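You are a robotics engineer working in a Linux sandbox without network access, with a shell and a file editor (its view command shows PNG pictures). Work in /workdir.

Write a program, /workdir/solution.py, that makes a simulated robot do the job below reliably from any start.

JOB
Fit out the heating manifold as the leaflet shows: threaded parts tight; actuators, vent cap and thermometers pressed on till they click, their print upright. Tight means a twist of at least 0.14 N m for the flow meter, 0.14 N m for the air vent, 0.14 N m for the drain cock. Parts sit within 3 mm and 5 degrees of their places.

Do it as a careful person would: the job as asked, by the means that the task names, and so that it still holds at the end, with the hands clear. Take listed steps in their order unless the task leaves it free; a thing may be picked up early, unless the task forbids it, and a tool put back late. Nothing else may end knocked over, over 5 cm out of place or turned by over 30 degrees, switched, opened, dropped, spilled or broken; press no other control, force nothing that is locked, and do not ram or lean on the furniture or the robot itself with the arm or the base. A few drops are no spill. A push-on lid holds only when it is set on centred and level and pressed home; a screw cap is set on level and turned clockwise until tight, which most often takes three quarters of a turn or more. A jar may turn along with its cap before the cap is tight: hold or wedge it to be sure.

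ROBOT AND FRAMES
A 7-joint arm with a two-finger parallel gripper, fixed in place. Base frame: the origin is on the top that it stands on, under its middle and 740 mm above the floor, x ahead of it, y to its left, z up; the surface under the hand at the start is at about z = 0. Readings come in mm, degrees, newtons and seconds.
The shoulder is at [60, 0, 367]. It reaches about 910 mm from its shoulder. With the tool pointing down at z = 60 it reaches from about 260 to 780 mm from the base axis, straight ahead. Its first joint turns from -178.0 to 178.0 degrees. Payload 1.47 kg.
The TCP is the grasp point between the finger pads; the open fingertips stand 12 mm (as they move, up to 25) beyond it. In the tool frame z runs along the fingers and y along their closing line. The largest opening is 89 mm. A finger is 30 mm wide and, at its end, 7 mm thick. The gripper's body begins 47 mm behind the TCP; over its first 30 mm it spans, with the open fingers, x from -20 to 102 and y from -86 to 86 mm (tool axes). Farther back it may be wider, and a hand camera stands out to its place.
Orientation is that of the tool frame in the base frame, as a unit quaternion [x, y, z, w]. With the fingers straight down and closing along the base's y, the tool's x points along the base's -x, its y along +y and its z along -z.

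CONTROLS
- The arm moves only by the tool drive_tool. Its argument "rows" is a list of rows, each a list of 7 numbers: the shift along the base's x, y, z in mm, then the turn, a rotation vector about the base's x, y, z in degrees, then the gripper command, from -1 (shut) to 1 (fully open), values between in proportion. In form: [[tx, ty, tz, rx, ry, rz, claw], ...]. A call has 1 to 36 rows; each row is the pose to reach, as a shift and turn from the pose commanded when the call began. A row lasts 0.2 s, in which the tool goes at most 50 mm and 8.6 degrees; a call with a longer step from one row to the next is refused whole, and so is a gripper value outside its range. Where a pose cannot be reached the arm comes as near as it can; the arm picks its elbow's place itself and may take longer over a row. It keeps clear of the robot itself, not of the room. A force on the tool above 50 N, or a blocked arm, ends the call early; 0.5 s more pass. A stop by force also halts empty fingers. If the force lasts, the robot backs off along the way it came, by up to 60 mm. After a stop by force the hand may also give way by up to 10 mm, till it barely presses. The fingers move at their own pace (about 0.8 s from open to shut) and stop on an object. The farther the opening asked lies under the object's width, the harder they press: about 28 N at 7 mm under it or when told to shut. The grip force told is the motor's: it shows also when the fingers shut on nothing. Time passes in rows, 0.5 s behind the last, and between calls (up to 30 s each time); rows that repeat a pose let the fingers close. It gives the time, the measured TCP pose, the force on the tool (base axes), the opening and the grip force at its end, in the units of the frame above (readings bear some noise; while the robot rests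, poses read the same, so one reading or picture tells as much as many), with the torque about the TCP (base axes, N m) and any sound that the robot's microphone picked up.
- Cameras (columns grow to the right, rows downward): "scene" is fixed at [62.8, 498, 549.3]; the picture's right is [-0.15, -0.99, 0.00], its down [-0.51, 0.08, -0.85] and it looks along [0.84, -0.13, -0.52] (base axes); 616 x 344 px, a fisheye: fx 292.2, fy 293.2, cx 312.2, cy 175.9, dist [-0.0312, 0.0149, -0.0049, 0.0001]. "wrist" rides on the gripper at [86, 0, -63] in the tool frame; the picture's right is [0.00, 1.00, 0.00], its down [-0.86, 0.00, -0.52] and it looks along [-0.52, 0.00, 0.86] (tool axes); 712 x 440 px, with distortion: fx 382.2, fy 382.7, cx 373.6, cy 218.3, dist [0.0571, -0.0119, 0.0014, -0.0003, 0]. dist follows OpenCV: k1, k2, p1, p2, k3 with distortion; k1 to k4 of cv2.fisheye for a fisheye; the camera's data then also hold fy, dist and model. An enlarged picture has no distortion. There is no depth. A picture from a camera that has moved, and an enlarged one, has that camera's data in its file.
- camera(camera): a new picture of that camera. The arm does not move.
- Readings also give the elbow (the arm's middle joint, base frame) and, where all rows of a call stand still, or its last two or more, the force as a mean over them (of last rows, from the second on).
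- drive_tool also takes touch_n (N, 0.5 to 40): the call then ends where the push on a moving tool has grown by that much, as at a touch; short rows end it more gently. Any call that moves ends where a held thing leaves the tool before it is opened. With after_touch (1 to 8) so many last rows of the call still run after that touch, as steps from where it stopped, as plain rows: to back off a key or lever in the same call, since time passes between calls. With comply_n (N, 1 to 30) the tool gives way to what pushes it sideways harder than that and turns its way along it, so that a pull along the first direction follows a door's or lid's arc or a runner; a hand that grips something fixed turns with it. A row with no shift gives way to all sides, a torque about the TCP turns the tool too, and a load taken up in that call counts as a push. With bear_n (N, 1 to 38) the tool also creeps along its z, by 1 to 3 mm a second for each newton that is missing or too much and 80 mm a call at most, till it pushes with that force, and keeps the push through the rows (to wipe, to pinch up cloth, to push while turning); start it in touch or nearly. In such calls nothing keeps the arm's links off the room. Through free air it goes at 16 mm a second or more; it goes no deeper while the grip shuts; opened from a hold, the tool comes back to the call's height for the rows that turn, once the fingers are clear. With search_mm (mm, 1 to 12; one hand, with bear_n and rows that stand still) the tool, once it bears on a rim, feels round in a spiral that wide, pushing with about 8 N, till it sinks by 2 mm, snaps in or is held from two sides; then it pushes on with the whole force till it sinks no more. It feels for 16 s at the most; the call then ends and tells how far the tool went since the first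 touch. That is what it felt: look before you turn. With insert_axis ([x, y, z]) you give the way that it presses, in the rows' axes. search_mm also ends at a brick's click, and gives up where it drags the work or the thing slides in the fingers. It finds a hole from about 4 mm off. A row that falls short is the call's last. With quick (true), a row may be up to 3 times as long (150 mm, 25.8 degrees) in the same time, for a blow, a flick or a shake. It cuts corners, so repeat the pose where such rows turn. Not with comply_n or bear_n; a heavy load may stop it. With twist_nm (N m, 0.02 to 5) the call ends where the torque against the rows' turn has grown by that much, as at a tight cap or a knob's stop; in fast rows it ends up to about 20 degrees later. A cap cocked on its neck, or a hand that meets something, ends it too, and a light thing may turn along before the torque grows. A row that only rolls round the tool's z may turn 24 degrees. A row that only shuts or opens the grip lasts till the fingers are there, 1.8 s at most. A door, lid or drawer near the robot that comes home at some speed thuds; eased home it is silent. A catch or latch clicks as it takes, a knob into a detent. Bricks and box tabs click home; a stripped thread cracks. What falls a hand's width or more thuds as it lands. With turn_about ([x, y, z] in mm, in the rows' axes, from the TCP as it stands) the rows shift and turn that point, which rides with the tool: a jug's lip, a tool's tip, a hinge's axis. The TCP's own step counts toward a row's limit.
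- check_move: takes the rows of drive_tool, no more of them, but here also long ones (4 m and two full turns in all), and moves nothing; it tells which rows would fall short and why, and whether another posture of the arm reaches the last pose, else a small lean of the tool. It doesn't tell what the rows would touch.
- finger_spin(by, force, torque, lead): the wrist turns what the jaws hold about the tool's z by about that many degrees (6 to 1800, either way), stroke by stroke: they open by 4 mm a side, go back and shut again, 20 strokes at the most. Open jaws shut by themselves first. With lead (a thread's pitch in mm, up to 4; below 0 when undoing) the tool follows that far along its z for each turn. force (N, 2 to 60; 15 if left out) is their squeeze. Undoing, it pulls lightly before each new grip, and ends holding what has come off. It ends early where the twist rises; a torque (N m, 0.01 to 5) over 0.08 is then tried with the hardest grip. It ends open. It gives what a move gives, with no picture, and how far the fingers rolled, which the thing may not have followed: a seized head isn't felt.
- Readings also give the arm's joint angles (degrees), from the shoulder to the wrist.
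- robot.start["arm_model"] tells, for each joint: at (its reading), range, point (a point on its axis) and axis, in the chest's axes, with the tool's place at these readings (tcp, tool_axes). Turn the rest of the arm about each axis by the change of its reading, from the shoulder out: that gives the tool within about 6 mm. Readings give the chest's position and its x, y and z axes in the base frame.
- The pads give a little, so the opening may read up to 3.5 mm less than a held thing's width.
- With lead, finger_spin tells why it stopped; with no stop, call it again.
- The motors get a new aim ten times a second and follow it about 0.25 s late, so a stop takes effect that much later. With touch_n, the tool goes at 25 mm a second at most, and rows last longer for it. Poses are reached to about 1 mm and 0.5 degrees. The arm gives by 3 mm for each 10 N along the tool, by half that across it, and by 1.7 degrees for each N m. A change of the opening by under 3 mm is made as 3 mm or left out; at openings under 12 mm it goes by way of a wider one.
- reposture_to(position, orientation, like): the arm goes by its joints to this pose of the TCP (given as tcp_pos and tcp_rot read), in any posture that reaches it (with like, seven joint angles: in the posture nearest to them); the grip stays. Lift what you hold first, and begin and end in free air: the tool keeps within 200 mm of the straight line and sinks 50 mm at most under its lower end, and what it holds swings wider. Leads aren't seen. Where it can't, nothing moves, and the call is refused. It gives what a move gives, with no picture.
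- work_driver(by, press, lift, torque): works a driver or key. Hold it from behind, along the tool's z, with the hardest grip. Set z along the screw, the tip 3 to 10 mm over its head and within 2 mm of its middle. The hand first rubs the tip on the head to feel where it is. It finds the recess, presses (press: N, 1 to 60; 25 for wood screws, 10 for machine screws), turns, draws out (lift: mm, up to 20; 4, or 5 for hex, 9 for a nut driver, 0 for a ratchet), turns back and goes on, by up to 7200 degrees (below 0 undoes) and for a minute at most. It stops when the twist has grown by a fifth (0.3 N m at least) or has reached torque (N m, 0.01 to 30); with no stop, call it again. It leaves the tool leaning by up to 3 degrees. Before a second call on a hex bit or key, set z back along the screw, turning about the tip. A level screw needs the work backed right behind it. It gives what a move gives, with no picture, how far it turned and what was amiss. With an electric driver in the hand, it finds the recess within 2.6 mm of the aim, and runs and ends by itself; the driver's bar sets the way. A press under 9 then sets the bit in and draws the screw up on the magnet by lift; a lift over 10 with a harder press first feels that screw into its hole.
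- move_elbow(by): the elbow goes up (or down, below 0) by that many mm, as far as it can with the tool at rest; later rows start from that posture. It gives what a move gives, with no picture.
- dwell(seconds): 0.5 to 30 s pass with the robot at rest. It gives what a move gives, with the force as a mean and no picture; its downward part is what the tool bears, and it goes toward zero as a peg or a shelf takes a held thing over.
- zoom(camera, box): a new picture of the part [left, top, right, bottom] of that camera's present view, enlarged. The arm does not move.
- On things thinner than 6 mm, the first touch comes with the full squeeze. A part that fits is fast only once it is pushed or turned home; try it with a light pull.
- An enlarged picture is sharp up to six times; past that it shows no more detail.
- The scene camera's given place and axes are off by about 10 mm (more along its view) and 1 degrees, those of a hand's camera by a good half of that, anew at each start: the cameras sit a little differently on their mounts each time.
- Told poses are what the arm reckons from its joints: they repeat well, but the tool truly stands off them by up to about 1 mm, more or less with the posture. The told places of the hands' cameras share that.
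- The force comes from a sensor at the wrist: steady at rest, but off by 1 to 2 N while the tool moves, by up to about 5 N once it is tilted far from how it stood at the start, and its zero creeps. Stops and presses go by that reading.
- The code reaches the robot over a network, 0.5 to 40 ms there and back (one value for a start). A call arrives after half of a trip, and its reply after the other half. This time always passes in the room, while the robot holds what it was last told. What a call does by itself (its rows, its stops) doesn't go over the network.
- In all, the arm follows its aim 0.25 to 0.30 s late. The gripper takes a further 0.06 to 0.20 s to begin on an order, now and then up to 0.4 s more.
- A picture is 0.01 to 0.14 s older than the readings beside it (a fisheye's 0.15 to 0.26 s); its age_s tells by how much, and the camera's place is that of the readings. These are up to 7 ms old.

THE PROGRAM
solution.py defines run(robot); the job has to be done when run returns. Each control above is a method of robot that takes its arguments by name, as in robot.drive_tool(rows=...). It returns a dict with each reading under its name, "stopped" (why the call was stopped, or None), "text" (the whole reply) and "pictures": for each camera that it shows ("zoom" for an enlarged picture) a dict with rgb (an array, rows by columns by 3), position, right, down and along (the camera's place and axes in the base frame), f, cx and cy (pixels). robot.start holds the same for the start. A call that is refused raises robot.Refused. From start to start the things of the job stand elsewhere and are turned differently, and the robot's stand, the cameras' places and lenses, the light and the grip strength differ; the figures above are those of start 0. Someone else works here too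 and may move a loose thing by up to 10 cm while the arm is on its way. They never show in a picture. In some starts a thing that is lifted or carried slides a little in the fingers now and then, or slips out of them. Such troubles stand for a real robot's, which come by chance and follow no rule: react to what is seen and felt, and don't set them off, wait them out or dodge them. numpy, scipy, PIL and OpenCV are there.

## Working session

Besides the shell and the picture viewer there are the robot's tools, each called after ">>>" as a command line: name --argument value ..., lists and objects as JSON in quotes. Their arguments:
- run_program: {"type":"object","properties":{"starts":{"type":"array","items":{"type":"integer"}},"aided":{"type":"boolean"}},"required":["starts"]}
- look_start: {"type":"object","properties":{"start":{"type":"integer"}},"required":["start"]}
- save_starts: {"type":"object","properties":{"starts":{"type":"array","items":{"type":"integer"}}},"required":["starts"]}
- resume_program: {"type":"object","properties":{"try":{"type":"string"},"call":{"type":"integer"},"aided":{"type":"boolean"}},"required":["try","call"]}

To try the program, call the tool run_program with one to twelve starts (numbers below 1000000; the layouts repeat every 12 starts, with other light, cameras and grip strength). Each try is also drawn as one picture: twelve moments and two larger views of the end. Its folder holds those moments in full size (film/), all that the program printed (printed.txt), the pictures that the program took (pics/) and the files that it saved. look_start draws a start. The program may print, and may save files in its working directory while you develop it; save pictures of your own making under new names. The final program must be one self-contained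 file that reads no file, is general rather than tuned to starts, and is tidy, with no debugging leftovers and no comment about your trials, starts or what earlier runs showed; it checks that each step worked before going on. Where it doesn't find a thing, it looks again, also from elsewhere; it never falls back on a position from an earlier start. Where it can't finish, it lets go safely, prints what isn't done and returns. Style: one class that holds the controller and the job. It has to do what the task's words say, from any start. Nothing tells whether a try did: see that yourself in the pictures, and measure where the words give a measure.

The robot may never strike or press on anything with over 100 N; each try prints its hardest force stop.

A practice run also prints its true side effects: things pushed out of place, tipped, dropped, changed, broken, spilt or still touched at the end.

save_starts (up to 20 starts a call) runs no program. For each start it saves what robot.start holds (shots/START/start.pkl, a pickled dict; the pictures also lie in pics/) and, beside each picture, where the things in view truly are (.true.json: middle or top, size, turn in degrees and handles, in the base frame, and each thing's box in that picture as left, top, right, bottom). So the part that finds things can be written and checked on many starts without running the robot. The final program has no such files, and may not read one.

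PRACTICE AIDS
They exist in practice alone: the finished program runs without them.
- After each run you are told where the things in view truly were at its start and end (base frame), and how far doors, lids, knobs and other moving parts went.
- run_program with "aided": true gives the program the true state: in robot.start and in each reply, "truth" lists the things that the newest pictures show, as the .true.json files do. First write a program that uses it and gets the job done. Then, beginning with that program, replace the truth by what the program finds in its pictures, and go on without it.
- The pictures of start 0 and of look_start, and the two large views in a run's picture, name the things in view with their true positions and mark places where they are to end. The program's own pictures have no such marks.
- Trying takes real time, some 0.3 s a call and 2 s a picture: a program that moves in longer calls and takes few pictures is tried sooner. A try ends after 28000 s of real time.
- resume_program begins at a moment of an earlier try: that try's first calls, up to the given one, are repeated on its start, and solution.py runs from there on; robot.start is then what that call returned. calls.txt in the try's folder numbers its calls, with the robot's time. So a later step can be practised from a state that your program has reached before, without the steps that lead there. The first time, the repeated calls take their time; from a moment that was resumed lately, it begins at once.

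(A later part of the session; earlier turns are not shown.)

```bash
cd /workdir && cat dev/c_job.py
```

```text
# ---------------------------------------------------------------- the job

# The leaflet's order: each part with its port.
STEPS = ([('flow meter', port) for port in (1, 2, 3)] + [('lock ring', port) for port in (1, 2, 3)]
         + [('drain cock', 5), ('air vent', 0), ('vent cap', 0)]
         + [('valve insert', port) for port in (6, 7, 8)] + [('actuator', port) for port in (6, 7, 8)]
         + [('blue thermometer', 9), ('red thermometer', 4)])

# Heights of the part's foot above its port: where it is clear of what stands there, where it begins to go in
# and where it ends.  The fingertips, opened by straddle, press on the part at the height top.
FITS = {
    'flow meter': Record(clear=0, rim=0, home=-9, top=61, straddle=0, finish='screw'),
    'drain cock': Record(clear=0, rim=0, home=-9, top=55, straddle=0, finish='screw'),
    'air vent': Record(clear=0, rim=0, home=-9, top=63, straddle=0, finish='screw'),
    'lock ring': Record(clear=52, rim=20, home=8, top=14, straddle=19, finish='press'),
    'valve insert': Record(clear=0, rim=0, home=-15, top=25, straddle=8, finish='press'),
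    'vent cap': Record(clear=54, rim=54, home=46, top=14, straddle=0, finish='click'),
    'actuator': Record(clear=14, rim=0, home=-10, top=53, straddle=0, finish='click'),
    'blue thermometer': Record(clear=0, rim=0, home=-16, top=29, straddle=0, finish='dial'),
    'red thermometer': Record(clear=0, rim=0, home=-16, top=29, straddle=0, finish='dial'),
}
THREAD_LEAD = 1.5
TIGHT = 0.14


class Trouble(Exception):
    """A step did not work out."""


class Hopeless(Trouble):
    """Trying a step again would not help."""


class ManifoldFitter:
    """The arm's controller and the job."""

    def __init__(self, robot):
        self.robot = robot
        self.state = robot.start
        self.opening = FULL_OPENING
        self.held = None
        self.random = np.random.default_rng(0)
        self.room = ROBOT_STAND
        self.keep_out = [box([0, 0, 140], [2000, 2000, 150])]
        self.loose, self.fitted, self.misses = [], [], []
        self.clicks, self.given_up = 0, set()
        self.manifold = self.table_colour = None
        picture = self.lens = robot.start['pictures']['wrist']
        self.camera_rot = self.rot.T @ camera_axes(picture)
        self.mount = np.r_[(picture['position'] - self.pos) @ self.rot, turn_between(np.eye(3), self.camera_rot), 0]

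    # ------------------------------------------------------------ readings

    def call(self, control, **arguments):
        reply = getattr(self.robot, control)(**arguments)
        if 'tcp_pos' in reply:
            self.state = reply
        self.clicks += any(word in str(reply.get('heard')) for word in ('snap', 'click'))
        return reply

    @property
    def pos(self):
        return np.array(self.state['tcp_pos'], float)

    @property
    def rot(self):
        return Rotation.from_quat(self.state['tcp_rot']).as_matrix()

    @property
    def joints(self):
        return np.array(self.state['joint angles'], float)

    @property
    def force(self):
        return np.array(self.state['wrist_force'], float)

    # ------------------------------------------------------------ moving

    def obstacles(self, but=None):
        parts = [part for part in self.loose + self.fitted if part is not but]
        return np.array(self.room + self.keep_out + [solid for part in parts for solid in part_solids(part)])

    def hand(self):
        spheres = hand_spheres(round(self.state['opening']))
        return spheres if self.held is None else np.vstack([spheres, held_spheres(self.held)])

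    def set_fingers(self, opening):
        self.opening = opening
        return self.nudge()

    def nudge(self, shift=0 * Z, swing=0 * Z, step=40, settle=0, **options):
        """Shifts and turns the tool evenly, then stands still for settle rows."""
        count = int(np.clip(np.ceil(max(np.linalg.norm(shift) / step, np.linalg.norm(swing) / 8)), 1, 36 - settle))
        claw = float(np.clip(2 * self.opening / FULL_OPENING - 1, -1, 1))
        rows = [[*(np.r_[shift, swing] * min(k / count, 1)).tolist(), claw] for k in range(1, count + settle + 1)]
        return self.call('drive_tool', rows=rows, **options)

    def drive(self, pos, rot=None, **options):
        """Moves the tool in a straight line."""
        return self.nudge(pos - self.pos, 0 * Z if rot is None else turn_between(self.rot, rot), **options)

    def push(self, force, floor):
        """Presses down in small steps, yielding sideways, up to a force, a height or a click; gives the height."""
        rest, given, clicks = self.force, np.zeros(3), self.clicks
        for _ in range(30):
            load = self.force - rest
            if load[2] > force - 1.5 or self.pos[2] < floor or self.clicks > clicks:
                break
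            shift = np.r_[0.1 * load[:2], -np.clip(0.3 * (force - load[2]), 0.5, 2)]
            given += shift
            if self.nudge(shift)['stopped']:
                return self.pos[2]
        height = self.pos[2]
        self.nudge(np.r_[-given[:2], 0.36 * (self.force - rest)[2]])
        return height

    def gaps(self, q, solids, hand):
        tool = carry_spheres(hand, *link_frames(q)[3])
        return np.minimum(clearance(solids, tool, hand[:, 3]), arm_clearance(solids, q, hand[hand[:, 3] > 10]))

    def route(self, goal):
        """Postures to pass on the way to goal, with straight joint moves between them, or None."""
        start, solids, hand = self.joints, np.vstack([self.obstacles(), TABLE_TOP]), self.hand()
        ends = self.gaps(np.array([start, goal]), solids, hand)

        def free(a, b):
            q = np.linspace(a, b, 3 + int(np.abs(b - a).max() / 3))
            eased = [gap - 2 + 0.6 * np.abs(q - end).max(1) for gap, end in zip(ends, (start, goal))]
            return (self.gaps(q, solids, hand) > np.minimum(22, np.minimum(*eased))).all()

        def lifted(q, by):
            rot, pos = link_frames(q)[3]
            higher = follow(q, pos + Z * by, rot)
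            return q if higher is None else higher

        ways = [[]]
        for by in (60, 130, 220):
            a, b = lifted(start, by), lifted(goal, by)
            ways += [[lifted((start + goal) / 2, by)], [a], [b], [a, b]]
        for way in ways:
            if all(free(a, b) for a, b in zip([start] + way, way + [goal])):
                return way + [goal]
        trees = [[[start]], [[goal]]]
        for attempt in range(500):
            near, far = trees[attempt % 2], trees[1 - attempt % 2]
            aim = start + (goal - start) * self.random.random() + self.random.normal(0, 12 + attempt / 12, 7)
            branch = min(near, key=lambda way: np.linalg.norm(way[-1] - aim))
            aim = np.clip(aim, JOINT_LOW, JOINT_HIGH)
            aim = branch[-1] + (aim - branch[-1]) * min(1, 45 / np.abs(aim - branch[-1]).max())
            if not free(branch[-1], aim):
                continue
            near.append(branch + [aim])
            other = min(far, key=lambda way: np.linalg.norm(way[-1] - aim))
            if free(aim, other[-1]):
                way = near[-1] + other[::-1]
                way = way[::-1] if attempt % 2 else way
                short, at = [], 0
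                while at < len(way) - 1:
                    at = next(k for k in range(len(way) - 1, at, -1) if k == at + 1 or free(way[at], way[k]))
                    short.append(way[at])
                return short
        return None

    def swing_to(self, goal):
        """Moves by the joints in legs so short that the arm takes the straight way."""
        start = self.joints
        path = link_frames(np.linspace(start, goal, 9))[3][1]
        if (np.linalg.norm(path - np.linspace(path[0], path[-1], 9), axis=1).max() < 90
                and path[:, 2].min() > path[[0, -1], 2].min() - 25):
            rot, pos = link_frames(goal)[3]
            try:
                reply = self.call('reposture_to', position=pos.tolist(), like=goal.tolist(),
                                  orientation=Rotation.from_matrix(rot).as_quat().tolist())
                if reply['stopped']:
                    raise Trouble('a move was stopped: ' + reply['stopped'])
                return True
            except self.robot.Refused:
                if np.abs(goal - start).max() < 8:
                    self.drive(pos, rot)
                    return np.abs(goal - self.joints).max() < 15
        return self.swing_to((start + goal) / 2) and self.swing_to(goal)

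    def travel(self, goal):
        """Goes to a posture without touching anything; tells whether it got there."""
        way = self.route(goal)
        return way is not None and all(self.swing_to(q) for q in way)

    def go(self, goal):
        if not self.travel(goal):
            raise Trouble('no free way was found')

    def best_postures(self, pos, rot, solids, hand, margin=10):
        """Clear postures for a tool pose with their costs, the handiest first."""
        q = postures(pos, rot)
        if not len(q):
            return []
        cost = awkwardness(q) + 0.12 * np.abs(q - self.joints).sum(1)
        order = np.argsort(cost)[:60:2]
        gap = arm_clearance(solids, q[order], hand[hand[:, 3] > 10])
        cost = cost[order] + 1.5 * np.maximum(0, 30 - gap)
        return [(cost[k], q[order[k]]) for k in np.argsort(cost) if gap[k] > margin]

    def reach(self, pos, rot, ways, solids, hand):
        """Cost and postures for a tool pose and its shifts by each of ways, or None."""
        solids = np.vstack([solids, TABLE_TOP])
        for cost, q in self.best_postures(pos, rot, solids, hand, 6)[:4]:
            others = [follow(q, pos + way, rot) for way in ways]
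            if all(other is not None for other in others):
                if arm_clearance(solids, np.array([q] + others), hand[hand[:, 3] > 10]).min() > 6:
                    return cost, [q] + others
        return None

    # ------------------------------------------------------------ looking

    def snap(self, zoom_on=None, span=0):
        """A view from the wrist camera; with zoom_on, an enlarged one of span mm round that point."""
        if zoom_on is None:
            picture = self.call('camera', camera='wrist')['pictures']['wrist']
        else:
            plain = self.lens
            local = (zoom_on - self.pos - self.rot @ self.mount[:3]) @ self.rot @ turn(self.mount[3:6])
            size = np.array(plain['rgb'].shape[1::-1])
            half = np.minimum(size / size[1] * max(plain['f'] * span / 2 / local[2], 38), size / 2 - 1)
            centre = np.clip(local[:2] / local[2] * plain['f'] + (plain['cx'], plain['cy']), half, size - half - 1)
            picture = self.call('zoom', camera='wrist', box=np.r_[centre - half, centre + half].astype(int).tolist())['pictures']['zoom']
        view = aim(make_view(picture, self.pos, camera_axes(picture) @ self.camera_rot.T, self.state['opening']), self.mount)
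        return view if self.table_colour is None else develop(view, self.table_colour)

    def look_at(self, target, distance, slants=(0, 18, 35), bearings=range(0, 360, 30), pitch=None):
        """Takes the camera to where it sees a point, from that far and that much off the vertical."""
        solids, hand = self.obstacles(), self.hand()
        sight = turn(self.mount[3:6]) @ unit([0, -0.12, 1])
        upright = np.degrees(np.arctan2(-sight[0], sight[2]))
        options = []
        for rank, slant in enumerate(slants):
            for yaw in bearings:
                rot = tool_down(yaw, upright - slant)
                pos = target - rot @ (self.mount[:3] + sight * distance)
                ray = target - rot @ sight * np.arange(30, distance, 12)[:, None]
                if (clearance(self.obstacles_fixed(), ray[None], np.array([8.0]))[0] > 0
                        and sweep_gap(np.vstack([solids, TABLE_TOP]), hand, rot, pos, 0 * Z, 25) > 18):
                    options += [(cost + 25 * rank, q) for cost, q in self.best_postures(pos, rot, solids, hand, 15)[:1]]
        for _, q in sorted(options, key=lambda option: option[0])[:4]:
            if self.travel(q):
                return self.snap()
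        return None

    def open_ground(self, view):
        """Mask of the pixels in which a view shows the bench's top with nothing fixed before it."""
        top = carried(self.manifold, np.array([[x, y, 0] for x in (-375, 410) for y in (-600, 600)]))[0]
        return view.clear & cover(view, [top]) & ~cover(view, map(corners, self.obstacles_fixed()))

    def obstacles_fixed(self):
        return self.room + [solid for part in self.fitted for solid in part_solids(part)]

    def note_parts(self, view):
        """Brings the list of loose parts up to date with a view; gives the mask of the ground that it shows."""
        ground = self.open_ground(view)
        fits = view.fits * ground
        for part in list(self.loose):
            now = sighting(view, fits, part.kind, part.foot, part.axis)
            if now.shown > 0.6 and now.match < -0.2:
                self.loose = [other for other in self.loose if other is not part]
        for part in find_parts(view, fits, [kind for kind in KINDS if self.to_fit(kind)]):
            part.trust = part.shown ** 2 * (part.outline + part.match) / np.linalg.norm(view.place - part.foot) ** 0.5
            same = [other for other in self.loose if overlap(part, other)]
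            if all(part.trust > 0.8 * other.trust for other in same):
                self.loose = [other for other in self.loose if not overlap(part, other)] + [part]
        return ground

    def to_fit(self, kind):
        """How many parts of a kind are still to be fitted."""
        return sum(step[0] == kind for step in STEPS) - sum(part.kind == kind for part in self.fitted)

    def misses_at(self, part):
        """How often a grasp has failed where a part seems to be."""
        return sum(kind == part.kind and np.linalg.norm(place - middle(part)) < 12 for kind, place in self.misses)

    def known(self, kind):
        return [part for part in self.loose if part.kind == kind and self.misses_at(part) < 3]

    def missing(self):
        return [kind for kind in KINDS if len(self.known(kind)) < self.to_fit(kind)]

    def search(self, wanted, near=None, views=()):
        """Looks over the bench, then again from closer and other sides, until wanted() holds."""
        cells = carried(self.manifold, np.mgrid[-350:390:20, -580:581:20, 12:13].reshape(3, -1).T)[0]
        cells = cells[clearance(self.room, cells[:, None], np.array([6.0])) > 0]
        for distance, slants in ((440, (0, 18, 35, -18)), (300, (22, -15, 40, 0))):
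            unseen = cells

            def left_out_by(view):
                shown = cv2.erode(self.note_parts(view).astype(np.float32), np.ones((5, 5)))
                shown[:25] = shown[-25:] = shown[:, :25] = shown[:, -25:] = 0
                return unseen[(sample(shown, project(view, unseen)[None])[0] < 0.5)
                              | (np.linalg.norm(unseen - view.place, axis=1) > 1.4 * distance)] if len(unseen) else unseen

            for view in views:
                unseen = left_out_by(view)
            views = ()
            for _ in range(16):
                if wanted() or len(unseen) < 3:
                    break
                crowd = np.exp(-(np.linalg.norm(unseen[:, None] - unseen, axis=2) / (0.3 * distance)) ** 2).sum(1)
                centre = self.manifold * [1, 1, 0] if near is None else near
                target = unseen[(crowd * np.exp(-np.linalg.norm(unseen - centre, axis=1) / 250)).argmax()]
                view = self.look_at(target, distance, slants)
                unseen = unseen[np.linalg.norm(unseen - target, axis=1) > 50]
                if view is not None:
                    unseen = left_out_by(view)
            if wanted():
                return True
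        return False

    def survey(self):
        """Finds the manifold, calibrates the camera on its ports, and finds what else is on the bench."""
        self.drive(self.pos * [1, 1, 0] + Z * 400)
        views, place = [], None
        for radius, pitch in ((370, 28), (430, 10)):
            for direction in (45, 15, -15, -45, -75, 75, -110, -140):
                pos, rot = SHOULDER * [1, 1, 0] + heading(direction) * radius + Z * 400, tool_down(direction - 90, pitch)
                if place is None and any(self.travel(q) for _, q in self.best_postures(pos, rot, self.obstacles(), self.hand())[:3]):
                    views.append(self.snap())
                    self.table_colour = np.median(np.vstack([brownish(view.rgb) for view in views]), 0)
                    place = find_manifold(develop(views[-1], self.table_colour))
        if place is None:
            raise Trouble('the manifold was not found')
        self.room = self.room + bench_solids(place)
        centre = place * [1, 1, 0] + Z * 70
        for side in (90, -90, 0, 180):
            views.append(self.look_at(centre, 400, (25, 15, 35), place[2] + side + np.array([0, 25, -25])))
        views = [view for view in views if view is not None]
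        self.table_colour = np.median(np.vstack([brownish(view.rgb) for view in views]), 0)
        views = [develop(view, self.table_colour) for view in views]
        self.mount, self.manifold, _ = calibrate(views, self.mount, place)
        leaflet = find_leaflet(views, self.manifold)
        if leaflet is None:
            raise Trouble('the leaflet was not found')
        self.room = ROBOT_STAND + bench_solids(self.manifold) + manifold_solids(self.manifold) + leaflet_solids(leaflet)
        self.keep_out = [box([0, 0, 30], [2000, 2000, 35])]
        for side in range(0, 360, 60):
            views.append(self.look_at(self.port(2) if side % 120 else self.port(1), 220, (24, 12), place[2] + side + np.array([0, 20, -20])))
        views = [view for view in views if view is not None]
        self.mount, self.manifold, agreeing = calibrate(views, self.mount, self.manifold)
        if agreeing < 20:
            raise Trouble('the camera could not be calibrated on the manifold')
        self.room = ROBOT_STAND + bench_solids(self.manifold) + manifold_solids(self.manifold) + leaflet_solids(leaflet)
        self.room += [holder_solid(holder) for holder in find_holders(views, self.manifold)]
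        self.search(lambda: not self.missing(), views=views)
        self.keep_out = []

    def port(self, number):
        return carried(self.manifold, PORTS[number][0][None])[0, 0]
```

```bash
cd /workdir && cat dev/d_job.py
```

```text
    def locate(self, part):
        """Looks at a loose part from where the hand is; gives its present sighting or None."""
        view, known = self.snap(), list(self.loose)
        self.note_parts(view)
        for other in self.loose:
            if other.kind == part.kind and overlap(other, part) and not any(other is old for old in known):
                return other
        self.forget(part)
        spot, outline = climb(lambda spots: part_edge_score(view, part.kind, *resting(part.kind, part.tilt, spots)),
                              np.r_[middle(part)[:2], bearing(part.axis)], (3, 3, 6 * bool(part.tilt % 180)), 5, 400)
        (foot,), (axis,) = resting(part.kind, part.tilt, spot[None])
        seen = Record(kind=part.kind, foot=foot, axis=axis, tilt=part.tilt, trust=part.trust, outline=outline)
        if outline < 0.42 or any(overlap(seen, other) for other in self.loose):
            return None
        self.loose.append(seen)
        return seen

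    def forget(self, part):
        self.loose = [other for other in self.loose if other is not part]
        self.fitted = [other for other in self.fitted if other is not part]

    # ------------------------------------------------------------ planning

    def pick_options(self, part, leans):
        """Grasps with room for the hand on its way in and for the part on its way out, the best first."""
        solids, options = self.obstacles(but=part), []
        for grasp in grasps(part, leans):
            width = grasp.hold.width
            gaps = {extra: sweep_gap(solids, hand_spheres(width + extra), grasp.rot, grasp.pos, grasp.back) for extra in (14, 7)}
            extra = 14 if gaps[14] > 4 else 7
            if gaps[extra] > 1:
                loaded = np.vstack([hand_spheres(width), held_spheres(grasp.hold)])
                out_gap, grasp.out = max(((sweep_gap(solids, loaded, grasp.rot, grasp.pos + 2 * Z, way, 6), way)
                                          for way in (Z * HOVER, grasp.back)), key=lambda item: item[0])
                grasp.opening, grasp.ways = width + extra, [grasp.back, grasp.out]
                grasp.cost += 5 * max(0, 8 - gaps[14]) + 3 * (6 - out_gap)
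                options += [grasp] * bool(out_gap > -1.5)
        return sorted(options, key=lambda grasp: grasp.cost)

    def place_options(self, hold, target, but):
        """Ways to bring a held part down to one of a target's poses and let go of it, the best first."""
        solids, closed, opened = self.obstacles(but), hand_spheres(hold.width), hand_spheres(hold.width + 10)
        options = []
        for frame, foot in target.poses:
            rot, pos = frame @ hold.rot, foot + frame @ hold.pos
            if rot[2, 2] < -0.1 and lowest(closed, rot, pos) > 0.5 and lowest(opened[40:], rot, pos) > 2:
                ways, others = [Z * target.rise, -rot[:, 2] * 50], beside(solids, foot)
                gap = min(sweep_gap(others, closed, rot, pos, ways[0]), sweep_gap(others, opened, rot, pos, ways[1]))
                if gap > 2.5:
                    options.append(Record(frame=frame, foot=foot, rot=rot, pos=pos, ways=ways, cost=5 * max(0, 10 - gap)))
        return sorted(options, key=lambda option: option.cost)

    def best_reachable(self, options, opening, but=None, most=10):
        """The option that is cheapest with the arm's posture counted in, or None."""
        solids, found = self.obstacles(but), []
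        for option in options:
            reached = len(found) < most and self.reach(option.pos, option.rot, option.ways, solids, hand_spheres(opening))
            if reached:
                option.total, option.postures = option.cost + reached[0], reached[1]
                found.append(option)
        return min(found, key=lambda option: option.total, default=None)

    def plan_place(self, hold, target, but=None):
        return self.best_reachable(self.place_options(hold, target, but), hold.width + 10, but, 12)

    def plan_pick(self, part, leans, target=None):
        """The best grasp of a part, or None; with a target, the best one that also lets it be put there."""
        options, plans = self.pick_options(part, leans), []
        for key in dict.fromkeys((grasp.hold.lean, grasp.hold.flip) for grasp in options):
            alike = [grasp for grasp in options if (grasp.hold.lean, grasp.hold.flip) == key]
            grasp = self.best_reachable(alike, alike[0].opening, part)
            place = grasp and (self.plan_place(grasp.hold, target, part) if target else Record(total=0))
            if place:
                grasp.total += place.total + 60 * self.misses_at(part)
                plans.append(grasp)
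                if key == (0, 0) and grasp.cost < 15:
                    break
        return min(plans, key=lambda grasp: grasp.total, default=None)

    def port_target(self, step):
        fit = FITS[step.kind]
        foot = self.port(step.port) + Z * fit.home
        return Record(poses=[(frame, foot) for frame, _ in part_frames(Z)], rise=fit.clear + 14 - fit.home)

    def table_targets(self, kind, near, but=None):
        """Ways to rest a part on free spots of the table from which it is easy to take, the most useful first."""
        cells = carried(self.manifold, np.mgrid[-280:300:30, -500:501:30, 25:26].reshape(3, -1).T)[0]
        room = clearance(self.obstacles(but), cells[:, None], np.zeros(1), 130)
        reach = np.linalg.norm((cells - SHOULDER)[:, :2], axis=1)
        cost = 0.15 * np.linalg.norm(cells - near, axis=1) + 0.5 * np.abs(reach - 450) - 2 * room
        spots = []
        for cell in cells[np.argsort(cost)][room[np.argsort(cost)] > 50]:
            if len(spots) < 3 and all(np.linalg.norm(cell - spot) > 100 for spot in spots):
                spots.append(cell)
        for tilt in KINDS[kind].rests[:1] if FITS[kind].finish == 'screw' else (0, 90):
            for spot in spots:
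                ways = bearing(SHOULDER - spot) + np.array([0, 40, -40, 80, -80] if tilt else [0])
                rests = zip(*resting(kind, tilt, np.array([[*spot[:2], way] for way in ways])))
                yield Record(poses=[(frame, foot) for foot, axis in rests for frame, _ in part_frames(axis)], rise=45, tilt=tilt)

    # ------------------------------------------------------------ taking and placing

    def holding(self):
        return self.held is not None and abs(self.state['opening'] - self.held.width) < 4

    def take(self, part, plan):
        """Picks up a loose part, after a last look at it from just before the grasp."""
        self.set_fingers(plan.opening)
        self.go(plan.postures[1])
        seen = self.locate(part)
        self.misses.append((part.kind, middle(part)))
        if seen is None:
            raise Trouble(f'the {part.kind} is not where it was')
        options = [grasp for grasp in self.pick_options(seen, [plan.hold.lean]) if grasp.hold.flip == plan.hold.flip
                   and np.linalg.norm(grasp.pos - plan.pos) < 15 and np.linalg.norm(turn_between(grasp.rot, plan.rot)) < 20]
        if not options:
            raise Trouble(f'the {part.kind} needs another grasp')
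        grasp = min(options, key=lambda grasp: np.linalg.norm(turn_between(grasp.rot, plan.rot)))
        self.opening = grasp.opening
        self.drive(grasp.pos + 0.6 * grasp.back, grasp.rot)
        self.drive(grasp.pos, grasp.rot, step=5, touch_n=5)
        if np.linalg.norm(self.pos - grasp.pos) < 4:
            self.set_fingers(0)
            self.held = grasp.hold
        if not self.holding():
            self.let_go(grasp.opening, grasp.back)
            raise Trouble(f'the fingers did not get round the {part.kind}')
        self.misses.pop()
        self.forget(seen)
        self.nudge(grasp.out, step=20)
        if not self.holding():
            raise Trouble(f'the {part.kind} slipped out of the fingers')

    def let_go(self, opening, way):
        self.held = None
        self.set_fingers(opening)
        self.nudge(way, step=15)

    def check_hold(self):
        """Looks at the held part and takes into account how it has slid."""
        frame = self.rot @ self.held.rot.T
        foot = self.pos - frame @ self.held.pos
        view = self.snap(foot + frame[:, 2] * length(self.held.kind) / 2, length(self.held.kind) + 45)
        if not self.holding():
            raise Trouble(f'the {self.held.kind} slipped out of the fingers')
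        frame = view.tool_rot @ self.held.rot.T
        return refit_held(view, self.held.kind, view.tool_pos - frame @ self.held.pos, frame[:, 2])

    def bring_over(self, target):
        """Carries the held part to above a target; gives the way of placing it, or None."""
        place = self.plan_place(self.held, target)
        if place is not None:
            self.go(place.postures[1])
            self.check_hold()
            place.rot, place.pos = place.frame @ self.held.rot, place.foot + place.frame @ self.held.pos
            self.drive(place.pos + place.ways[0], place.rot)
        return place

    def put_down(self, targets):
        """Sets the held part down on the table."""
        for target in targets:
            place = self.bring_over(target)
            if place is not None:
                self.drive(place.pos - 6 * Z, place.rot, step=3, touch_n=2.5)
                self.loose.append(Record(kind=self.held.kind, foot=place.foot, axis=place.frame[:, 2], tilt=target.tilt, trust=0))
                return self.let_go(self.held.width + 10, place.ways[1])
        raise Trouble(f'there is no room to put the {self.held.kind} down')

    def move_aside(self, part):
        """Moves a loose part to where it is easier to take; tells whether there was a way."""
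        for target in self.table_targets(part.kind, part.foot, part):
            plan = self.plan_pick(part, ALL_LEANS, target)
            if plan is not None:
                self.take(part, plan)
                self.put_down([target, *self.table_targets(part.kind, part.foot)])
                return True
        return False

    def fetch(self, step):
        """Picks up a part for a step in a grasp that it can be fitted with."""
        for _ in range(4):
            if not self.known(step.kind) and not self.search(lambda: self.known(step.kind), self.pos * [1, 1, 0]):
                raise Hopeless(f'no {step.kind} was found')
            parts = self.known(step.kind)
            plans = [(part, self.plan_pick(part, LEANS, self.port_target(step))) for part in parts]
            plans = [(part, plan) for part, plan in plans if plan is not None]
            if plans:
                return self.take(*min(plans, key=lambda item: item[1].total))
            near = [other for other in self.loose if 0 < min(np.linalg.norm(other.foot - part.foot) for part in parts) < 110]
            if not any(self.move_aside(part) for part in parts + near):
                break
        raise Hopeless(f'the hand cannot get at the {step.kind}')

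    def boxed_in(self, part, steps):
        """Whether the hand could no longer get at a loose part once those before it are fitted."""
        last = max((k for k, step in enumerate(steps) if step.kind == part.kind), default=0)
        if last == 0 or np.linalg.norm(part.foot[:2] - self.manifold[:2]) > 300:
            return False
        self.keep_out = [solid for step in steps[:last] for solid in part_solids(
            Record(kind=step.kind, foot=self.port(step.port) + Z * FITS[step.kind].home, axis=Z))]
        plan = self.plan_pick(part, ALL_LEANS)
        self.keep_out = []
        return plan is None or plan.cost > 45

    def make_room(self, steps):
        """Moves aside the parts that the work would box in."""
        tried = []
        for _ in STEPS:
            part = next((part for part in self.loose if all(np.linalg.norm(part.foot - foot) > 10 for foot in tried)
                         and self.boxed_in(part, steps)), None)
            if part is None:
                break
            if not self.move_aside(part):
                tried.append(part.foot)

    # ------------------------------------------------------------ fitting

    def set_in(self, step):
        """Starts the held part in its port and lets go of it."""
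        fit = FITS[step.kind]
        place = self.bring_over(self.port_target(step))
        if place is None:
            raise Trouble(f'the {step.kind} cannot be fitted in this grasp')

        def depth():
            return fit.rim - fit.home - (self.pos - place.pos)[2]

        self.drive(place.pos - 3 * Z, place.rot, step=3, touch_n=3)
        if depth() < 2.8 and self.holding():
            self.nudge(settle=3, bear_n=8 if fit.finish == 'screw' else 12, search_mm=4, insert_axis=[0, 0, -1])
            self.nudge(Z * 3)
        if depth() > 0.5 and fit.finish != 'screw' and self.holding():
            self.push(18, self.pos[2] + depth() - 5)
        if depth() < 1 or not self.holding():
            self.nudge(place.ways[0], step=15)
            raise Trouble(f'the {step.kind} did not go in')
        step.part = Record(kind=step.kind, foot=self.port(step.port) + Z * max(fit.rim - depth(), fit.home), axis=Z)
        self.fitted.append(step.part)
        self.let_go(self.held.width + 10, place.ways[1])

    def stand_over(self, pos, opening, sweeps=(0,)):
        """Takes the hand, fingers down, to above pos; gives its orientation and the clockwise turn it has room for."""
        solids, hand = beside(self.obstacles(), pos), hand_spheres(opening)
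        gaps = {yaw: sweep_gap(solids, hand, tool_down(yaw), pos, Z * 45) for yaw in range(0, 360, 15)}
        for sweep in sweeps:
            found = []
            for yaw in gaps:
                gap = min(gaps[(yaw - by) % 360] for by in range(0, sweep + 1, 15))
                for cost, q in self.best_postures(pos, tool_down(yaw), solids, hand)[:3] if gap > 3 else ():
                    rolled = q + np.outer(np.linspace(0, sweep, 5), np.arange(7) == 6)
                    above = follow(q, pos + Z * 45, tool_down(yaw))
                    if (above is not None and (not sweep or rolled[-1, 6] < 145)
                            and arm_clearance(solids, rolled, hand[hand[:, 3] > 10]).min() > 8):
                        found.append((cost + 5 * max(0, 10 - gap), yaw, above))
            if found:
                _, yaw, above = min(found, key=lambda item: item[0])
                self.set_fingers(opening)
                self.go(above)
                return tool_down(yaw), sweep
        raise Trouble('there is no room for the hand')

    def grip_fitted(self, step, pos, rot):
        """Closes the fingers from above round the part that stands in a port."""
        self.drive(pos, rot, step=5, touch_n=5)
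        if abs(self.pos[2] - pos[2]) > 4:
            raise Trouble(f'the {step.kind} does not stand straight')
        self.set_fingers(0)
        if abs(self.state['opening'] - GRIPS[step.kind].width) > 4:
            self.gone(step)

    def gone(self, step):
        self.forget(step.part)
        step.part = None
        raise Trouble(f'the {step.kind} is not in its port')

    def touch_top(self, step):
        """Sets the fingertips on a fitted part; gives the height that the tool has when the part is home."""
        fit = FITS[step.kind]
        pos = step.part.foot + Z * (fit.top + fingertip(fit.straddle))
        home = self.port(step.port)[2] + fit.home + fit.top + fingertip(fit.straddle)
        rot, _ = self.stand_over(pos, fit.straddle)
        self.drive(pos * [1, 1, 0] + Z * (home - 6), rot, step=4, touch_n=3)
        if self.pos[2] < home - 4:
            self.gone(step)
        if self.pos[2] > home + fit.rim - fit.home + 2:
            raise Trouble(f'the {step.kind} stands too high')
        return home

    def press_home(self, step):
        """Presses a part down with the fingertips until it clicks or, where it has no click, sits."""
        home = self.touch_top(step)
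        clicks = FITS[step.kind].finish != 'press'
        for force in (30, 42):
            short = self.push(force, home - 4) - home
            seated = short < 1.5 and (self.clicks > step.clicks or not clicks)
            if seated:
                break
        self.nudge(Z * 50)
        step.part.foot[2] = self.port(step.port)[2] + FITS[step.kind].home + max(short, 0)
        if not seated:
            raise Trouble(f'the {step.kind} did not go home')

    def twist_felt(self):
        """The twist that the gripped part bears when it is turned on gently, up to a little more than tight."""
        rest, twist = self.state['torque'][2], 0
        self.set_fingers(0)
        for _ in range(12):
            twist = self.nudge(swing=-1.5 * Z)['torque'][2] - rest
            if twist > 1.3 * TIGHT:
                break
        self.nudge(swing=Z * 0.5)
        return twist

    def screw_home(self, step):
        """Turns a threaded part until it is tight, and checks its twist and its height."""
        hold, home = hold_of(step.kind, 0, 0), self.port(step.port)[2] + FITS[step.kind].home
        opening = hold.width + 12
        rot, sweep = self.stand_over(step.part.foot + hold.pos, opening + 4, (120, 90, 60, 45, 30))
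        self.grip_fitted(step, step.part.foot + hold.pos, rot)
        for _ in range(1620 // sweep):
            reply = self.call('finger_spin', by=sweep, lead=THREAD_LEAD, torque=1.4 * TIGHT, force=15)
            self.opening = self.state['opening']
            step.part.foot[2] = max(home, step.part.foot[2] - THREAD_LEAD * reply['fingers rolled'] / 360)
            self.drive(step.part.foot + hold.pos, rot)
            if reply['stopped']:
                break
        twist = self.twist_felt()
        self.let_go(opening, Z * 50)
        if twist < 1.15 * TIGHT:
            raise Trouble(f'the {step.kind} is not tight')
        short = -self.touch_top(step) + self.pos[2]
        self.nudge(Z * 40)
        step.part.foot[2] = home + max(short, 0)
        if short > 2:
            raise Trouble(f'the {step.kind} is jammed in its thread')

    def print_error(self, step):
        """By how much a fitted dial has to be turned anticlockwise for its print to stand upright."""
        centre = step.part.foot + Z * length(step.kind)
        for slant in (None, 45, 25, 55):
            if slant is None or self.look_at(centre, 160, (slant,)) is not None:
                up, clarity = read_dial(self.snap(centre, 55), centre)
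                if clarity > 0.35:
                    return (self.manifold[2] - up + 180) % 360 - 180
        raise Trouble(f'the print of the {step.kind} cannot be read')

    def set_print(self, step):
        """Turns a fitted dial, stroke by stroke, until its print stands upright."""
        hold = hold_of(step.kind, 0, 0)
        pos, opening = step.part.foot + hold.pos, hold.width + 10
        for _ in range(4):
            error = self.print_error(step)
            if abs(error) < 2:
                return
            rot, sweep = self.stand_over(pos, opening, [by for by in (120, 90, 60, 45, 30, 15) if by < abs(error) + 30])
            strokes = int(np.ceil(abs(error) / sweep))
            start = rot if error < 0 else turn(-Z * error / strokes) @ rot
            for _ in range(strokes):
                self.drive(pos * [1, 1, 0] + Z * self.pos[2], start)
                self.grip_fitted(step, pos, start)
                self.nudge(swing=Z * error / strokes)
                self.set_fingers(opening)
            self.nudge(Z * 45, step=15)
        raise Trouble(f'the print of the {step.kind} does not stand upright')

    def fit(self, step):
        """Does what is left to do of a step."""
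        if step.part is None:
            if not self.holding():
                self.fetch(step)
            step.clicks = self.clicks
            self.set_in(step)
        finish = FITS[step.kind].finish
        if finish == 'screw':
            return self.screw_home(step)
        if finish == 'dial':
            self.set_print(step)
        self.press_home(step)
        if finish == 'dial':
            self.set_print(step)

    # ------------------------------------------------------------ the whole job

    def recover(self):
        """Gets the hand free and empty after something went wrong, and looks for what has gone astray."""
        self.call('dwell', seconds=1)
        near = self.pos * [1, 1, 0]
        if not self.holding():
            self.held = None
            if self.opening == 0 and self.state['opening'] > 4:
                self.set_fingers(self.state['opening'] + 10)
        if self.gaps(self.joints[None], np.vstack([self.obstacles(), TABLE_TOP]), self.hand())[0] < 15:
            self.nudge(45 * (Z if self.held else -self.rot[:, 2]), step=5, touch_n=20)
        if self.held is not None:
            self.put_down(self.table_targets(self.held.kind, near))
        if set(self.missing()) - self.given_up:
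            self.search(lambda: not set(self.missing()) - self.given_up, near)
            self.given_up |= set(self.missing())

    def persist(self, action, attempts):
        """Tries an action, recovering after each failure; gives what went wrong last, or None."""
        problem = None
        for _ in range(attempts):
            try:
                if problem is not None:
                    self.recover()
                action()
                return None
            except (Trouble, self.robot.Refused) as trouble:
                problem = trouble
                print('trouble:', trouble)
                if isinstance(trouble, Hopeless):
                    break
        try:
            self.recover()
        except (Trouble, self.robot.Refused) as trouble:
            print('trouble:', trouble)
        return problem

    def withdraw(self):
        """Takes the empty hand up, clear of the work."""
        if self.held is not None:
            self.nudge(-Z * min(self.pos[2], 170), step=5, touch_n=3)
            self.let_go(self.state['opening'] + 12, -self.rot[:, 2] * 50)
        self.nudge(Z * 80, touch_n=10)

    def work(self):
        steps = [Record(kind=kind, port=port, part=None, problem='not begun') for kind, port in STEPS]
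        try:
            self.survey()
        except (Trouble, self.robot.Refused) as trouble:
            print('not done: nothing was fitted, since', trouble)
            return
        self.persist(lambda: self.make_room(steps), 5)
        for step in steps:
            if any(other.problem and other.port == step.port for other in steps[:steps.index(step)]):
                step.problem = 'the part under it is not fitted'
            else:
                step.problem = self.persist(lambda: self.fit(step), 8)
        self.withdraw()
        for step in steps:
            if step.problem:
                print(f'not done: {step.kind} at port {step.port}: {step.problem}')
        print(f'{sum(not step.problem for step in steps)} of {len(steps)} parts fitted and checked')
```

```bash
cd /workdir && sed -n 1,300p dev/b_vis.py
```

```text
# ---------------------------------------------------------------- the parts

TABLE, BRASS, WHITE, DARK, STEEL, RED, BLUE, GREEN, WOOD = range(9)


def thermometer_outline(colour):
    return [(0, 0, STEEL), (0, 3, STEEL), (16, 3, colour), (16, 18.7, colour), (16.8, 19.5, colour),
            (27.7, 19.5, colour), (29, 18.3, colour), (29, 16.9, WHITE), (29, 0, WHITE)]


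# outline: (height, radius, material from there on), from the foot outwards and up; nut: heights of the hexagon;
# marks: (material, height, radius) of the patch to look for; rests: the tilts in which it can come to rest.
KINDS = {
    'flow meter': Record(
        outline=[(0, 0, BRASS), (0, 6.5, BRASS), (1, 7.5, BRASS), (9, 7.5, BRASS), (9, 12, BRASS), (17, 12, BRASS),
                 (17, 10.5, DARK), (28, 10.5, DARK), (29, 9.5, DARK), (29, 7.5, WHITE), (60, 7.5, WHITE),
                 (61, 6.5, WHITE), (61, 0, WHITE)],
        nut=(9, 17), mark=(WHITE, 45, 9), rests=(96, 0)),
    'drain cock': Record(
        outline=[(0, 0, BRASS), (0, 6.5, BRASS), (1, 7.5, BRASS), (9, 7.5, STEEL), (9, 12.5, STEEL), (18, 12.5, STEEL),
                 (43, 12.5, GREEN), (43, 14.3, GREEN), (54, 14.3, GREEN), (55, 13, GREEN), (55, 0, GREEN)],
        nut=(9, 18), mark=(GREEN, 49, 9), rests=(87, 180, 0)),
    'air vent': Record(
        outline=[(0, 0, BRASS), (0, 6.5, BRASS), (1, 7.5, BRASS), (9, 7.5, BRASS), (9, 11, BRASS), (16, 11, BRASS),
                 (21, 16.5, BRASS), (50, 16.5, BRASS), (50, 17.3, BRASS), (55, 17.3, BRASS), (55, 4, BRASS),
                 (63, 4, BRASS), (63, 0, BRASS)],
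        nut=(9, 16), mark=(BRASS, 34, 17), rests=(88, 0)),
    'actuator': Record(
        outline=[(8, 0, DARK), (8, 15.5, DARK), (0, 15.5, DARK), (0, 19.5, DARK), (9, 19.5, WHITE), (9, 20, WHITE),
                 (27, 20, WHITE), (48.5, 20, WHITE), (51, 17, WHITE), (51, 11, BLUE), (53, 10.5, BLUE), (53, 0, BLUE)],
        nut=None, mark=(WHITE, 30, 20), rests=(90, 0, 180)),
    'valve insert': Record(
        outline=[(0, 0, BRASS), (0, 5.6, BRASS), (1.4, 7, BRASS), (15, 7, BRASS), (15, 11, BRASS), (24.1, 11, BRASS),
                 (25, 10.1, BRASS), (25, 1.6, STEEL), (29, 1.6, STEEL), (29, 0, STEEL)],
        nut=None, mark=(BRASS, 20, 11), rests=(0, 74, 90)),
    'lock ring': Record(
        outline=[(0, 10.6, RED), (0, 15.1, RED), (13.5, 15.1, RED), (14, 14.4, RED), (14, 11.9, RED), (12.8, 10.6, RED),
                 (0, 10.6, RED)],
        nut=None, mark=(RED, 8, 16), rests=(0, 90)),
    'vent cap': Record(
        outline=[(8, 0, DARK), (8, 4.3, DARK), (0, 4.3, DARK), (0, 7.5, DARK), (12.2, 7.5, DARK), (14, 6, DARK),
                 (14, 0, DARK)],
        nut=None, mark=(DARK, 9, 7), rests=(0, 90, 180)),
    'red thermometer': Record(outline=thermometer_outline(RED), nut=None, mark=(RED, 24, 30), rests=(0, 42, 90, 180)),
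    'blue thermometer': Record(outline=thermometer_outline(BLUE), nut=None, mark=(BLUE, 24, 30), rests=(0, 42, 90, 180)),
}


def length(kind):
    return max(point[0] for point in KINDS[kind].outline)


def resting(kind, tilt, spots):
    """Feet and axes of a part that rests on the table, for rows of (x, y of its middle, bearing of its axis)."""
    lean, way = np.radians(tilt), np.radians(spots[:, 2])
    axes = np.c_[np.sin(lean) * np.cos(way), np.sin(lean) * np.sin(way), np.full(len(way), np.cos(lean))]
    feet = spots - axes * length(kind) / 2
    feet[:, 2] = max(r * np.sin(lean) - h * np.cos(lean) for h, r, _ in KINDS[kind].outline)
    return feet, axes


def circle(radius, height, degrees):
    """Points of a level circle and its directions there."""
    c, s = np.cos(np.radians(degrees)), np.sin(np.radians(degrees))
    return np.c_[radius * c, radius * s, height + 0 * c], np.c_[-s, c, 0 * c]


@lru_cache(maxsize=None)
def appearance(kind, slope):
    """Coloured spots and edges that a part shows to a camera that is slope degrees off its axis, towards its x."""
    outline, nut, cell = np.array(KINDS[kind].outline, float), KINDS[kind].nut, 0.8
    skin, paint, edges = [], [], []
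    for (h0, r0, material), (h1, r1, _) in zip(outline, outline[1:]):
        for share in np.linspace(0, 1, 2 + int(np.hypot(h1 - h0, r1 - r0) / 0.5)):
            radius = r0 + share * (r1 - r0)
            skin.append(circle(radius, h0 + share * (h1 - h0), np.linspace(0, 360, 2 + int(radius * 13)))[0])
            paint += [material] * len(skin[-1])
        if r0 > 2 and not (nut and nut[0] <= h0 <= nut[1] and r0 > 10.7):
            edges.append(circle(r0, h0, np.arange(0, 360, 170 / r0)))
            if r0 == r1 and abs(h1 - h0) > 4 and 10 < slope < 170:
                heights = np.arange(min(h0, h1) + 1, max(h0, h1), 1.5)
                edges += [(np.c_[0 * heights, side * r0 + 0 * heights, heights], np.tile(Z, (len(heights), 1)))
                          for side in (1, -1)]
    skin, paint, seen = np.vstack(skin), np.array(paint, int), turn(Y * slope)
    middle = Z * length(kind) / 2

    def cells(points):
        return tuple(np.rint((points - middle) @ seen[:, :2] / cell + 56).astype(int).T)

    order = np.argsort(skin @ seen[:, 2])
    front = np.full((113, 113), -1)
    front[cells(skin[order])] = order
    covered = (front >= 0).astype(np.uint8)
    depth = cv2.erode(np.where(covered, skin[front] @ seen[:, 2], -99), np.ones((3, 3)))
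    points, ways = (np.vstack(part) for part in zip(*edges))
    shown = (points @ seen[:, 2] > depth[cells(points)] - 1) & (np.abs(ways @ seen[:, 2]) < 0.9)
    stride = 2 if covered.sum() < 1000 else 3 if covered.sum() < 2000 else 4
    spots = front[::stride, ::stride][front[::stride, ::stride] >= 0]
    gap = cv2.distanceTransform(1 - covered, cv2.DIST_L2, 3)[::stride, ::stride] * cell
    halo = middle + (np.argwhere((gap > 2) & (gap < 5)) * stride - 56) * cell @ seen[:, :2].T
    return Record(spots=np.vstack([skin[spots], halo]), paint=np.r_[paint[spots], [TABLE] * len(halo)],
                  area=(stride * cell) ** 2, edges=points[shown], ways=ways[shown])


# ---------------------------------------------------------------- pictures

def project(view, points):
    local = (points - view.place) @ view.axes
    return local[..., :2] / np.maximum(local[..., 2:], 1) * view.focal + view.centre


def unproject(view, pixels, height):
    """Where the pixels' rays meet a level plane."""
    rays = np.c_[(np.atleast_2d(pixels) - view.centre) / view.focal, np.ones(len(np.atleast_2d(pixels)))] @ view.axes.T
    return view.place + rays * ((height - view.place[2]) / np.minimum(rays[:, 2:], -0.05))


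def sample(image, pixels):
    """Values of an image at pixels[row, column]; zero outside."""
    return cv2.remap(image, pixels.astype(np.float32), None, cv2.INTER_LINEAR)


def soft(x, width):
    return 0.5 + 0.5 * np.tanh(x / width)


def materials(rgb, table_colour):
    """For each material, how well every pixel fits it (-1 to 1), with colours taken relative to the table's."""
    logs = np.log(cv2.GaussianBlur(rgb.astype(np.float32), (0, 0), 0.6) / np.float32(table_colour) + 0.08)
    tones = np.dstack([logs[..., 1], logs[..., 0] - logs[..., 1], logs[..., 1] - logs[..., 2]])
    bare = ((np.hypot(tones[..., 1], tones[..., 2]) < 0.17) & (np.abs(tones[..., 0]) < 0.55)).astype(np.float32)[..., None]
    nearby = cv2.blur(tones * bare, (61, 61)) / (cv2.blur(bare, (61, 61))[..., None] + 0.05)
    light, warm, yellow = np.moveaxis(tones, 2, 0)
    shade, local_warm, local_yellow = np.moveaxis(tones - nearby, 2, 0)
    red = soft(warm - 0.22 - 0.6 * np.maximum(yellow, 0), 0.1)
    green = soft(-warm - 0.45, 0.1) * soft(yellow + 0.2, 0.1)
    blue = soft(-yellow - 0.48, 0.07)
    grey = soft(-local_warm - local_yellow - 0.19, 0.07) * soft(-yellow - 0.06, 0.06) * (1 - green) * (1 - blue)
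    glare = soft(light - 0.65, 0.12) * (0.55 + 0.45 * soft(yellow + 0.2, 0.08)) * soft(warm + 0.4, 0.05)
    brass = np.maximum(soft(yellow - 0.2, 0.08) * (1 - red) * (1 - green), glare)
    table = soft(0.15 - np.hypot(local_warm, local_yellow), 0.05) * soft(0.5 - shade, 0.12)
    white = grey * soft(light - 0.1, 0.2)
    dark = np.maximum(grey * soft(0.3 - shade, 0.2), 0.7 * soft(-0.7 - shade, 0.2) * (1 - red) * (1 - brass))
    wood = soft(light - 0.3, 0.12) * soft(yellow + 0.08, 0.08)
    return 2 * np.stack([table, brass, white, dark, np.maximum(grey, 0.48 * table), red, blue, green, wood]) - 1


def brownish(rgb):
    """The pixels that may be the table's top."""
    pixels = rgb[::4, ::4].reshape(-1, 3) + 1.0
    ratios = pixels[:, :2] / pixels[:, 1:]
    return pixels[((ratios > 1.16) & (ratios < 1.7)).all(1) & (pixels[:, 1] > 45)]


def edge_field(rgb, blur=1.0):
    """Every pixel's edge, with its direction's angle doubled and its strength between 0 and 1."""
    logs = cv2.GaussianBlur(np.log(rgb.astype(np.float32) + 25), (0, 0), blur)
    dx, dy = cv2.Sobel(logs, -1, 1, 0), cv2.Sobel(logs, -1, 0, 1)
    field = np.dstack([(dy * dy - dx * dx).sum(2), -2 * (dx * dy).sum(2)])
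    return field / (np.linalg.norm(field, axis=2, keepdims=True) + 0.5)


def colour_fit(view, fits, points, paint):
    """How well the pixel of each point in points[guess, point] fits its paint."""
    column, row = np.moveaxis(np.rint(project(view, points)).astype(int), -1, 0)
    return fits[paint, np.clip(row, 0, fits.shape[1] - 1), np.clip(column, 0, fits.shape[2] - 1)]


def edge_fit(view, points, ways):
    """How well the picture's edges follow the directions ways at points[guess, point]."""
    pixels = project(view, points)
    dx, dy = np.moveaxis(unit(project(view, points + ways) - pixels), -1, 0)
    field = sample(view.edges, pixels)
    return field[..., 0] * (dx * dx - dy * dy) + field[..., 1] * 2 * dx * dy


def facing(view, kind, feet, axes):
    """A part's appearance in a view, and for each guess at its pose the frame that it rides in."""
    sight = view.place - feet - axes * length(kind) / 2
    across = unit(np.cross(axes, sight) + 1e-6)
    frames = np.stack([np.cross(across, axes), across, axes], 1)
    return appearance(kind, 6 * round(angle(axes[0], sight[0]) / 6)), frames


def part_colour_score(view, fits, kind, feet, axes):
    """For each guess, the area in square mm that agrees with the part less the area that does not."""
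    looks, frames = facing(view, kind, feet, axes)
    agree = colour_fit(view, fits, looks.spots @ frames + feet[:, None], looks.paint)
    return np.where(looks.paint == TABLE, 0.25 * (agree - np.abs(agree)), agree).sum(1) * looks.area


def part_edge_score(view, kind, feet, axes):
    looks, frames = facing(view, kind, feet, axes)
    return edge_fit(view, looks.edges @ frames + feet[:, None], looks.ways @ frames).mean(1)


def climb(score, start, spread, rounds=5, tries=60):
    """Random search for the best score near start; score takes a stack of guesses."""
    random = np.random.default_rng(0)
    best, spread = np.array(start, float), np.array(spread, float)
    for _ in range(rounds):
        guesses = best + spread * np.vstack([0 * best, random.normal(size=(tries, len(best)))])
        scores = score(guesses)
        best, spread = guesses[scores.argmax()], spread * 0.55
    return best, scores.max()


def corners(solid):
    """Points whose hull is the solid."""
    if solid[15]:
        rim = circle(1, 0, np.arange(0, 360, 20))[0]
    else:
        rim = np.array([[1, 1, 0], [1, -1, 0], [-1, -1, 0], [-1, 1, 0]])
    return solid[:3] + np.vstack([rim + Z, rim - Z]) * solid[12:15] @ solid[3:12].reshape(3, 3).T


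def cover(view, hulls):
    """Mask of the pixels that the hulls of the point sets cover."""
    mask = np.zeros(view.rgb.shape[:2], np.uint8)
    for points in hulls:
        depth = (points - view.place) @ view.axes[:, 2] - 10
        ahead = depth > 0
        if not ahead.any():
            continue
        share = (depth[ahead, None] / (depth[ahead, None] - depth[~ahead]))[..., None]
        cut = points[ahead, None] + share * (points[~ahead] - points[ahead, None])
        pixels = project(view, np.vstack([points[ahead], cut.reshape(-1, 3)]))
        cv2.fillConvexPoly(mask, cv2.convexHull(np.rint(pixels).astype(np.int32)), 1)
    return mask > 0


def hand_hulls(opening):
    """Point sets in the tool frame whose hulls take in the fingers and their links."""
    hulls = []
    for side in (1, -1):
        for stations in (((-1, 12.5, -1, 8), (12, 16, -1, 8), (21, 16, -1, 10)),
                         ((21, 16, -1, 18), (46, 16, -1, 20)),
                         ((44, 18, -1, 30), (70, 20, -30, 48), (100, 20, -30, 48))):
            hulls.append(np.array([(x, side * (opening / 2 + y), fingertip(opening) - back)
                                   for back, half, inner, outer in stations for x in (half, -half) for y in (inner, outer)]))
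    return hulls


def camera_axes(picture):
    return Rotation.from_matrix(np.c_[picture['right'], picture['down'], picture['along']]).as_matrix()


def make_view(picture, tool_pos, tool_rot, opening):
    """A picture without its distortion, with the pose of the hand that took it."""
    rgb = picture['rgb']
    focal, centre = np.array([picture['f'], picture.get('fy', picture['f'])]), np.array([picture['cx'], picture['cy']])
    valid = np.ones(rgb.shape[:2], np.uint8)
    if 'dist' in picture:
        lens = np.array([[focal[0], 0, centre[0]], [0, focal[1], centre[1]], [0, 0, 1]])
        maps = cv2.initUndistortRectifyMap(lens, np.array(picture['dist']), None, lens, rgb.shape[1::-1], cv2.CV_32FC1)
        rgb = cv2.remap(rgb, *maps, cv2.INTER_CUBIC, borderMode=cv2.BORDER_REPLICATE)
        valid = cv2.remap(valid, *maps, cv2.INTER_NEAREST)
    valid[[0, -1]] = valid[:, [0, -1]] = 0
    return Record(rgb=rgb, told_focal=focal, centre=centre, valid=valid > 0, tool_pos=tool_pos, tool_rot=tool_rot,
                  opening=opening)


def aim(view, mount):
    """Sets a view's camera from the mount: place, rotation vector and per cent of focal length."""
    view.place = view.tool_pos + view.tool_rot @ mount[:3]
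    view.axes = view.tool_rot @ turn(mount[3:6])
    view.focal = view.told_focal * (1 + mount[6] / 100)
    return view


def develop(view, table_colour):
    """Works out a view's materials and edges, blank where the hand is in the way."""
    clear = view.valid & ~cover(view, [hull @ view.tool_rot.T + view.tool_pos for hull in hand_hulls(view.opening)])
    view.clear = clear
    view.fits = (materials(view.rgb, table_colour) * clear).astype(np.float16)
    view.edges = edge_field(view.rgb) * clear[..., None]
    return view


def peaks(image, blur, least):
    """Pixels (column, row) where the blurred image has a local maximum, the highest first."""
    smooth = cv2.GaussianBlur(image.astype(np.float32), (0, 0), blur)
    rows, columns = np.nonzero((smooth > least) & (smooth >= cv2.dilate(smooth, np.ones((int(2 * blur) | 3,) * 2))))
    kept = []
    for pixel in np.c_[columns, rows][np.argsort(-smooth[rows, columns])[:400]]:
        if all(np.hypot(*(pixel - other)) > 2 * blur for other in kept):
            kept.append(pixel)
    return np.array(kept, float).reshape(-1, 2)


# ---------------------------------------------------------------- the manifold and its surroundings

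THREADED, VALVE, WELL = (68, (8.5, 9.2, 12.5, 13)), (72, (7, 8.2, 13.8, 15)), (74, (3.3, 4.4, 7.5))
PORTS = [(np.array([x, y, form[0]], float), form[1])
         for x, middle in ((48, THREADED), (-48, VALVE))
         for y, form in ((-120, THREADED), (-60, middle), (0, middle), (60, middle), (120, WELL))]
```

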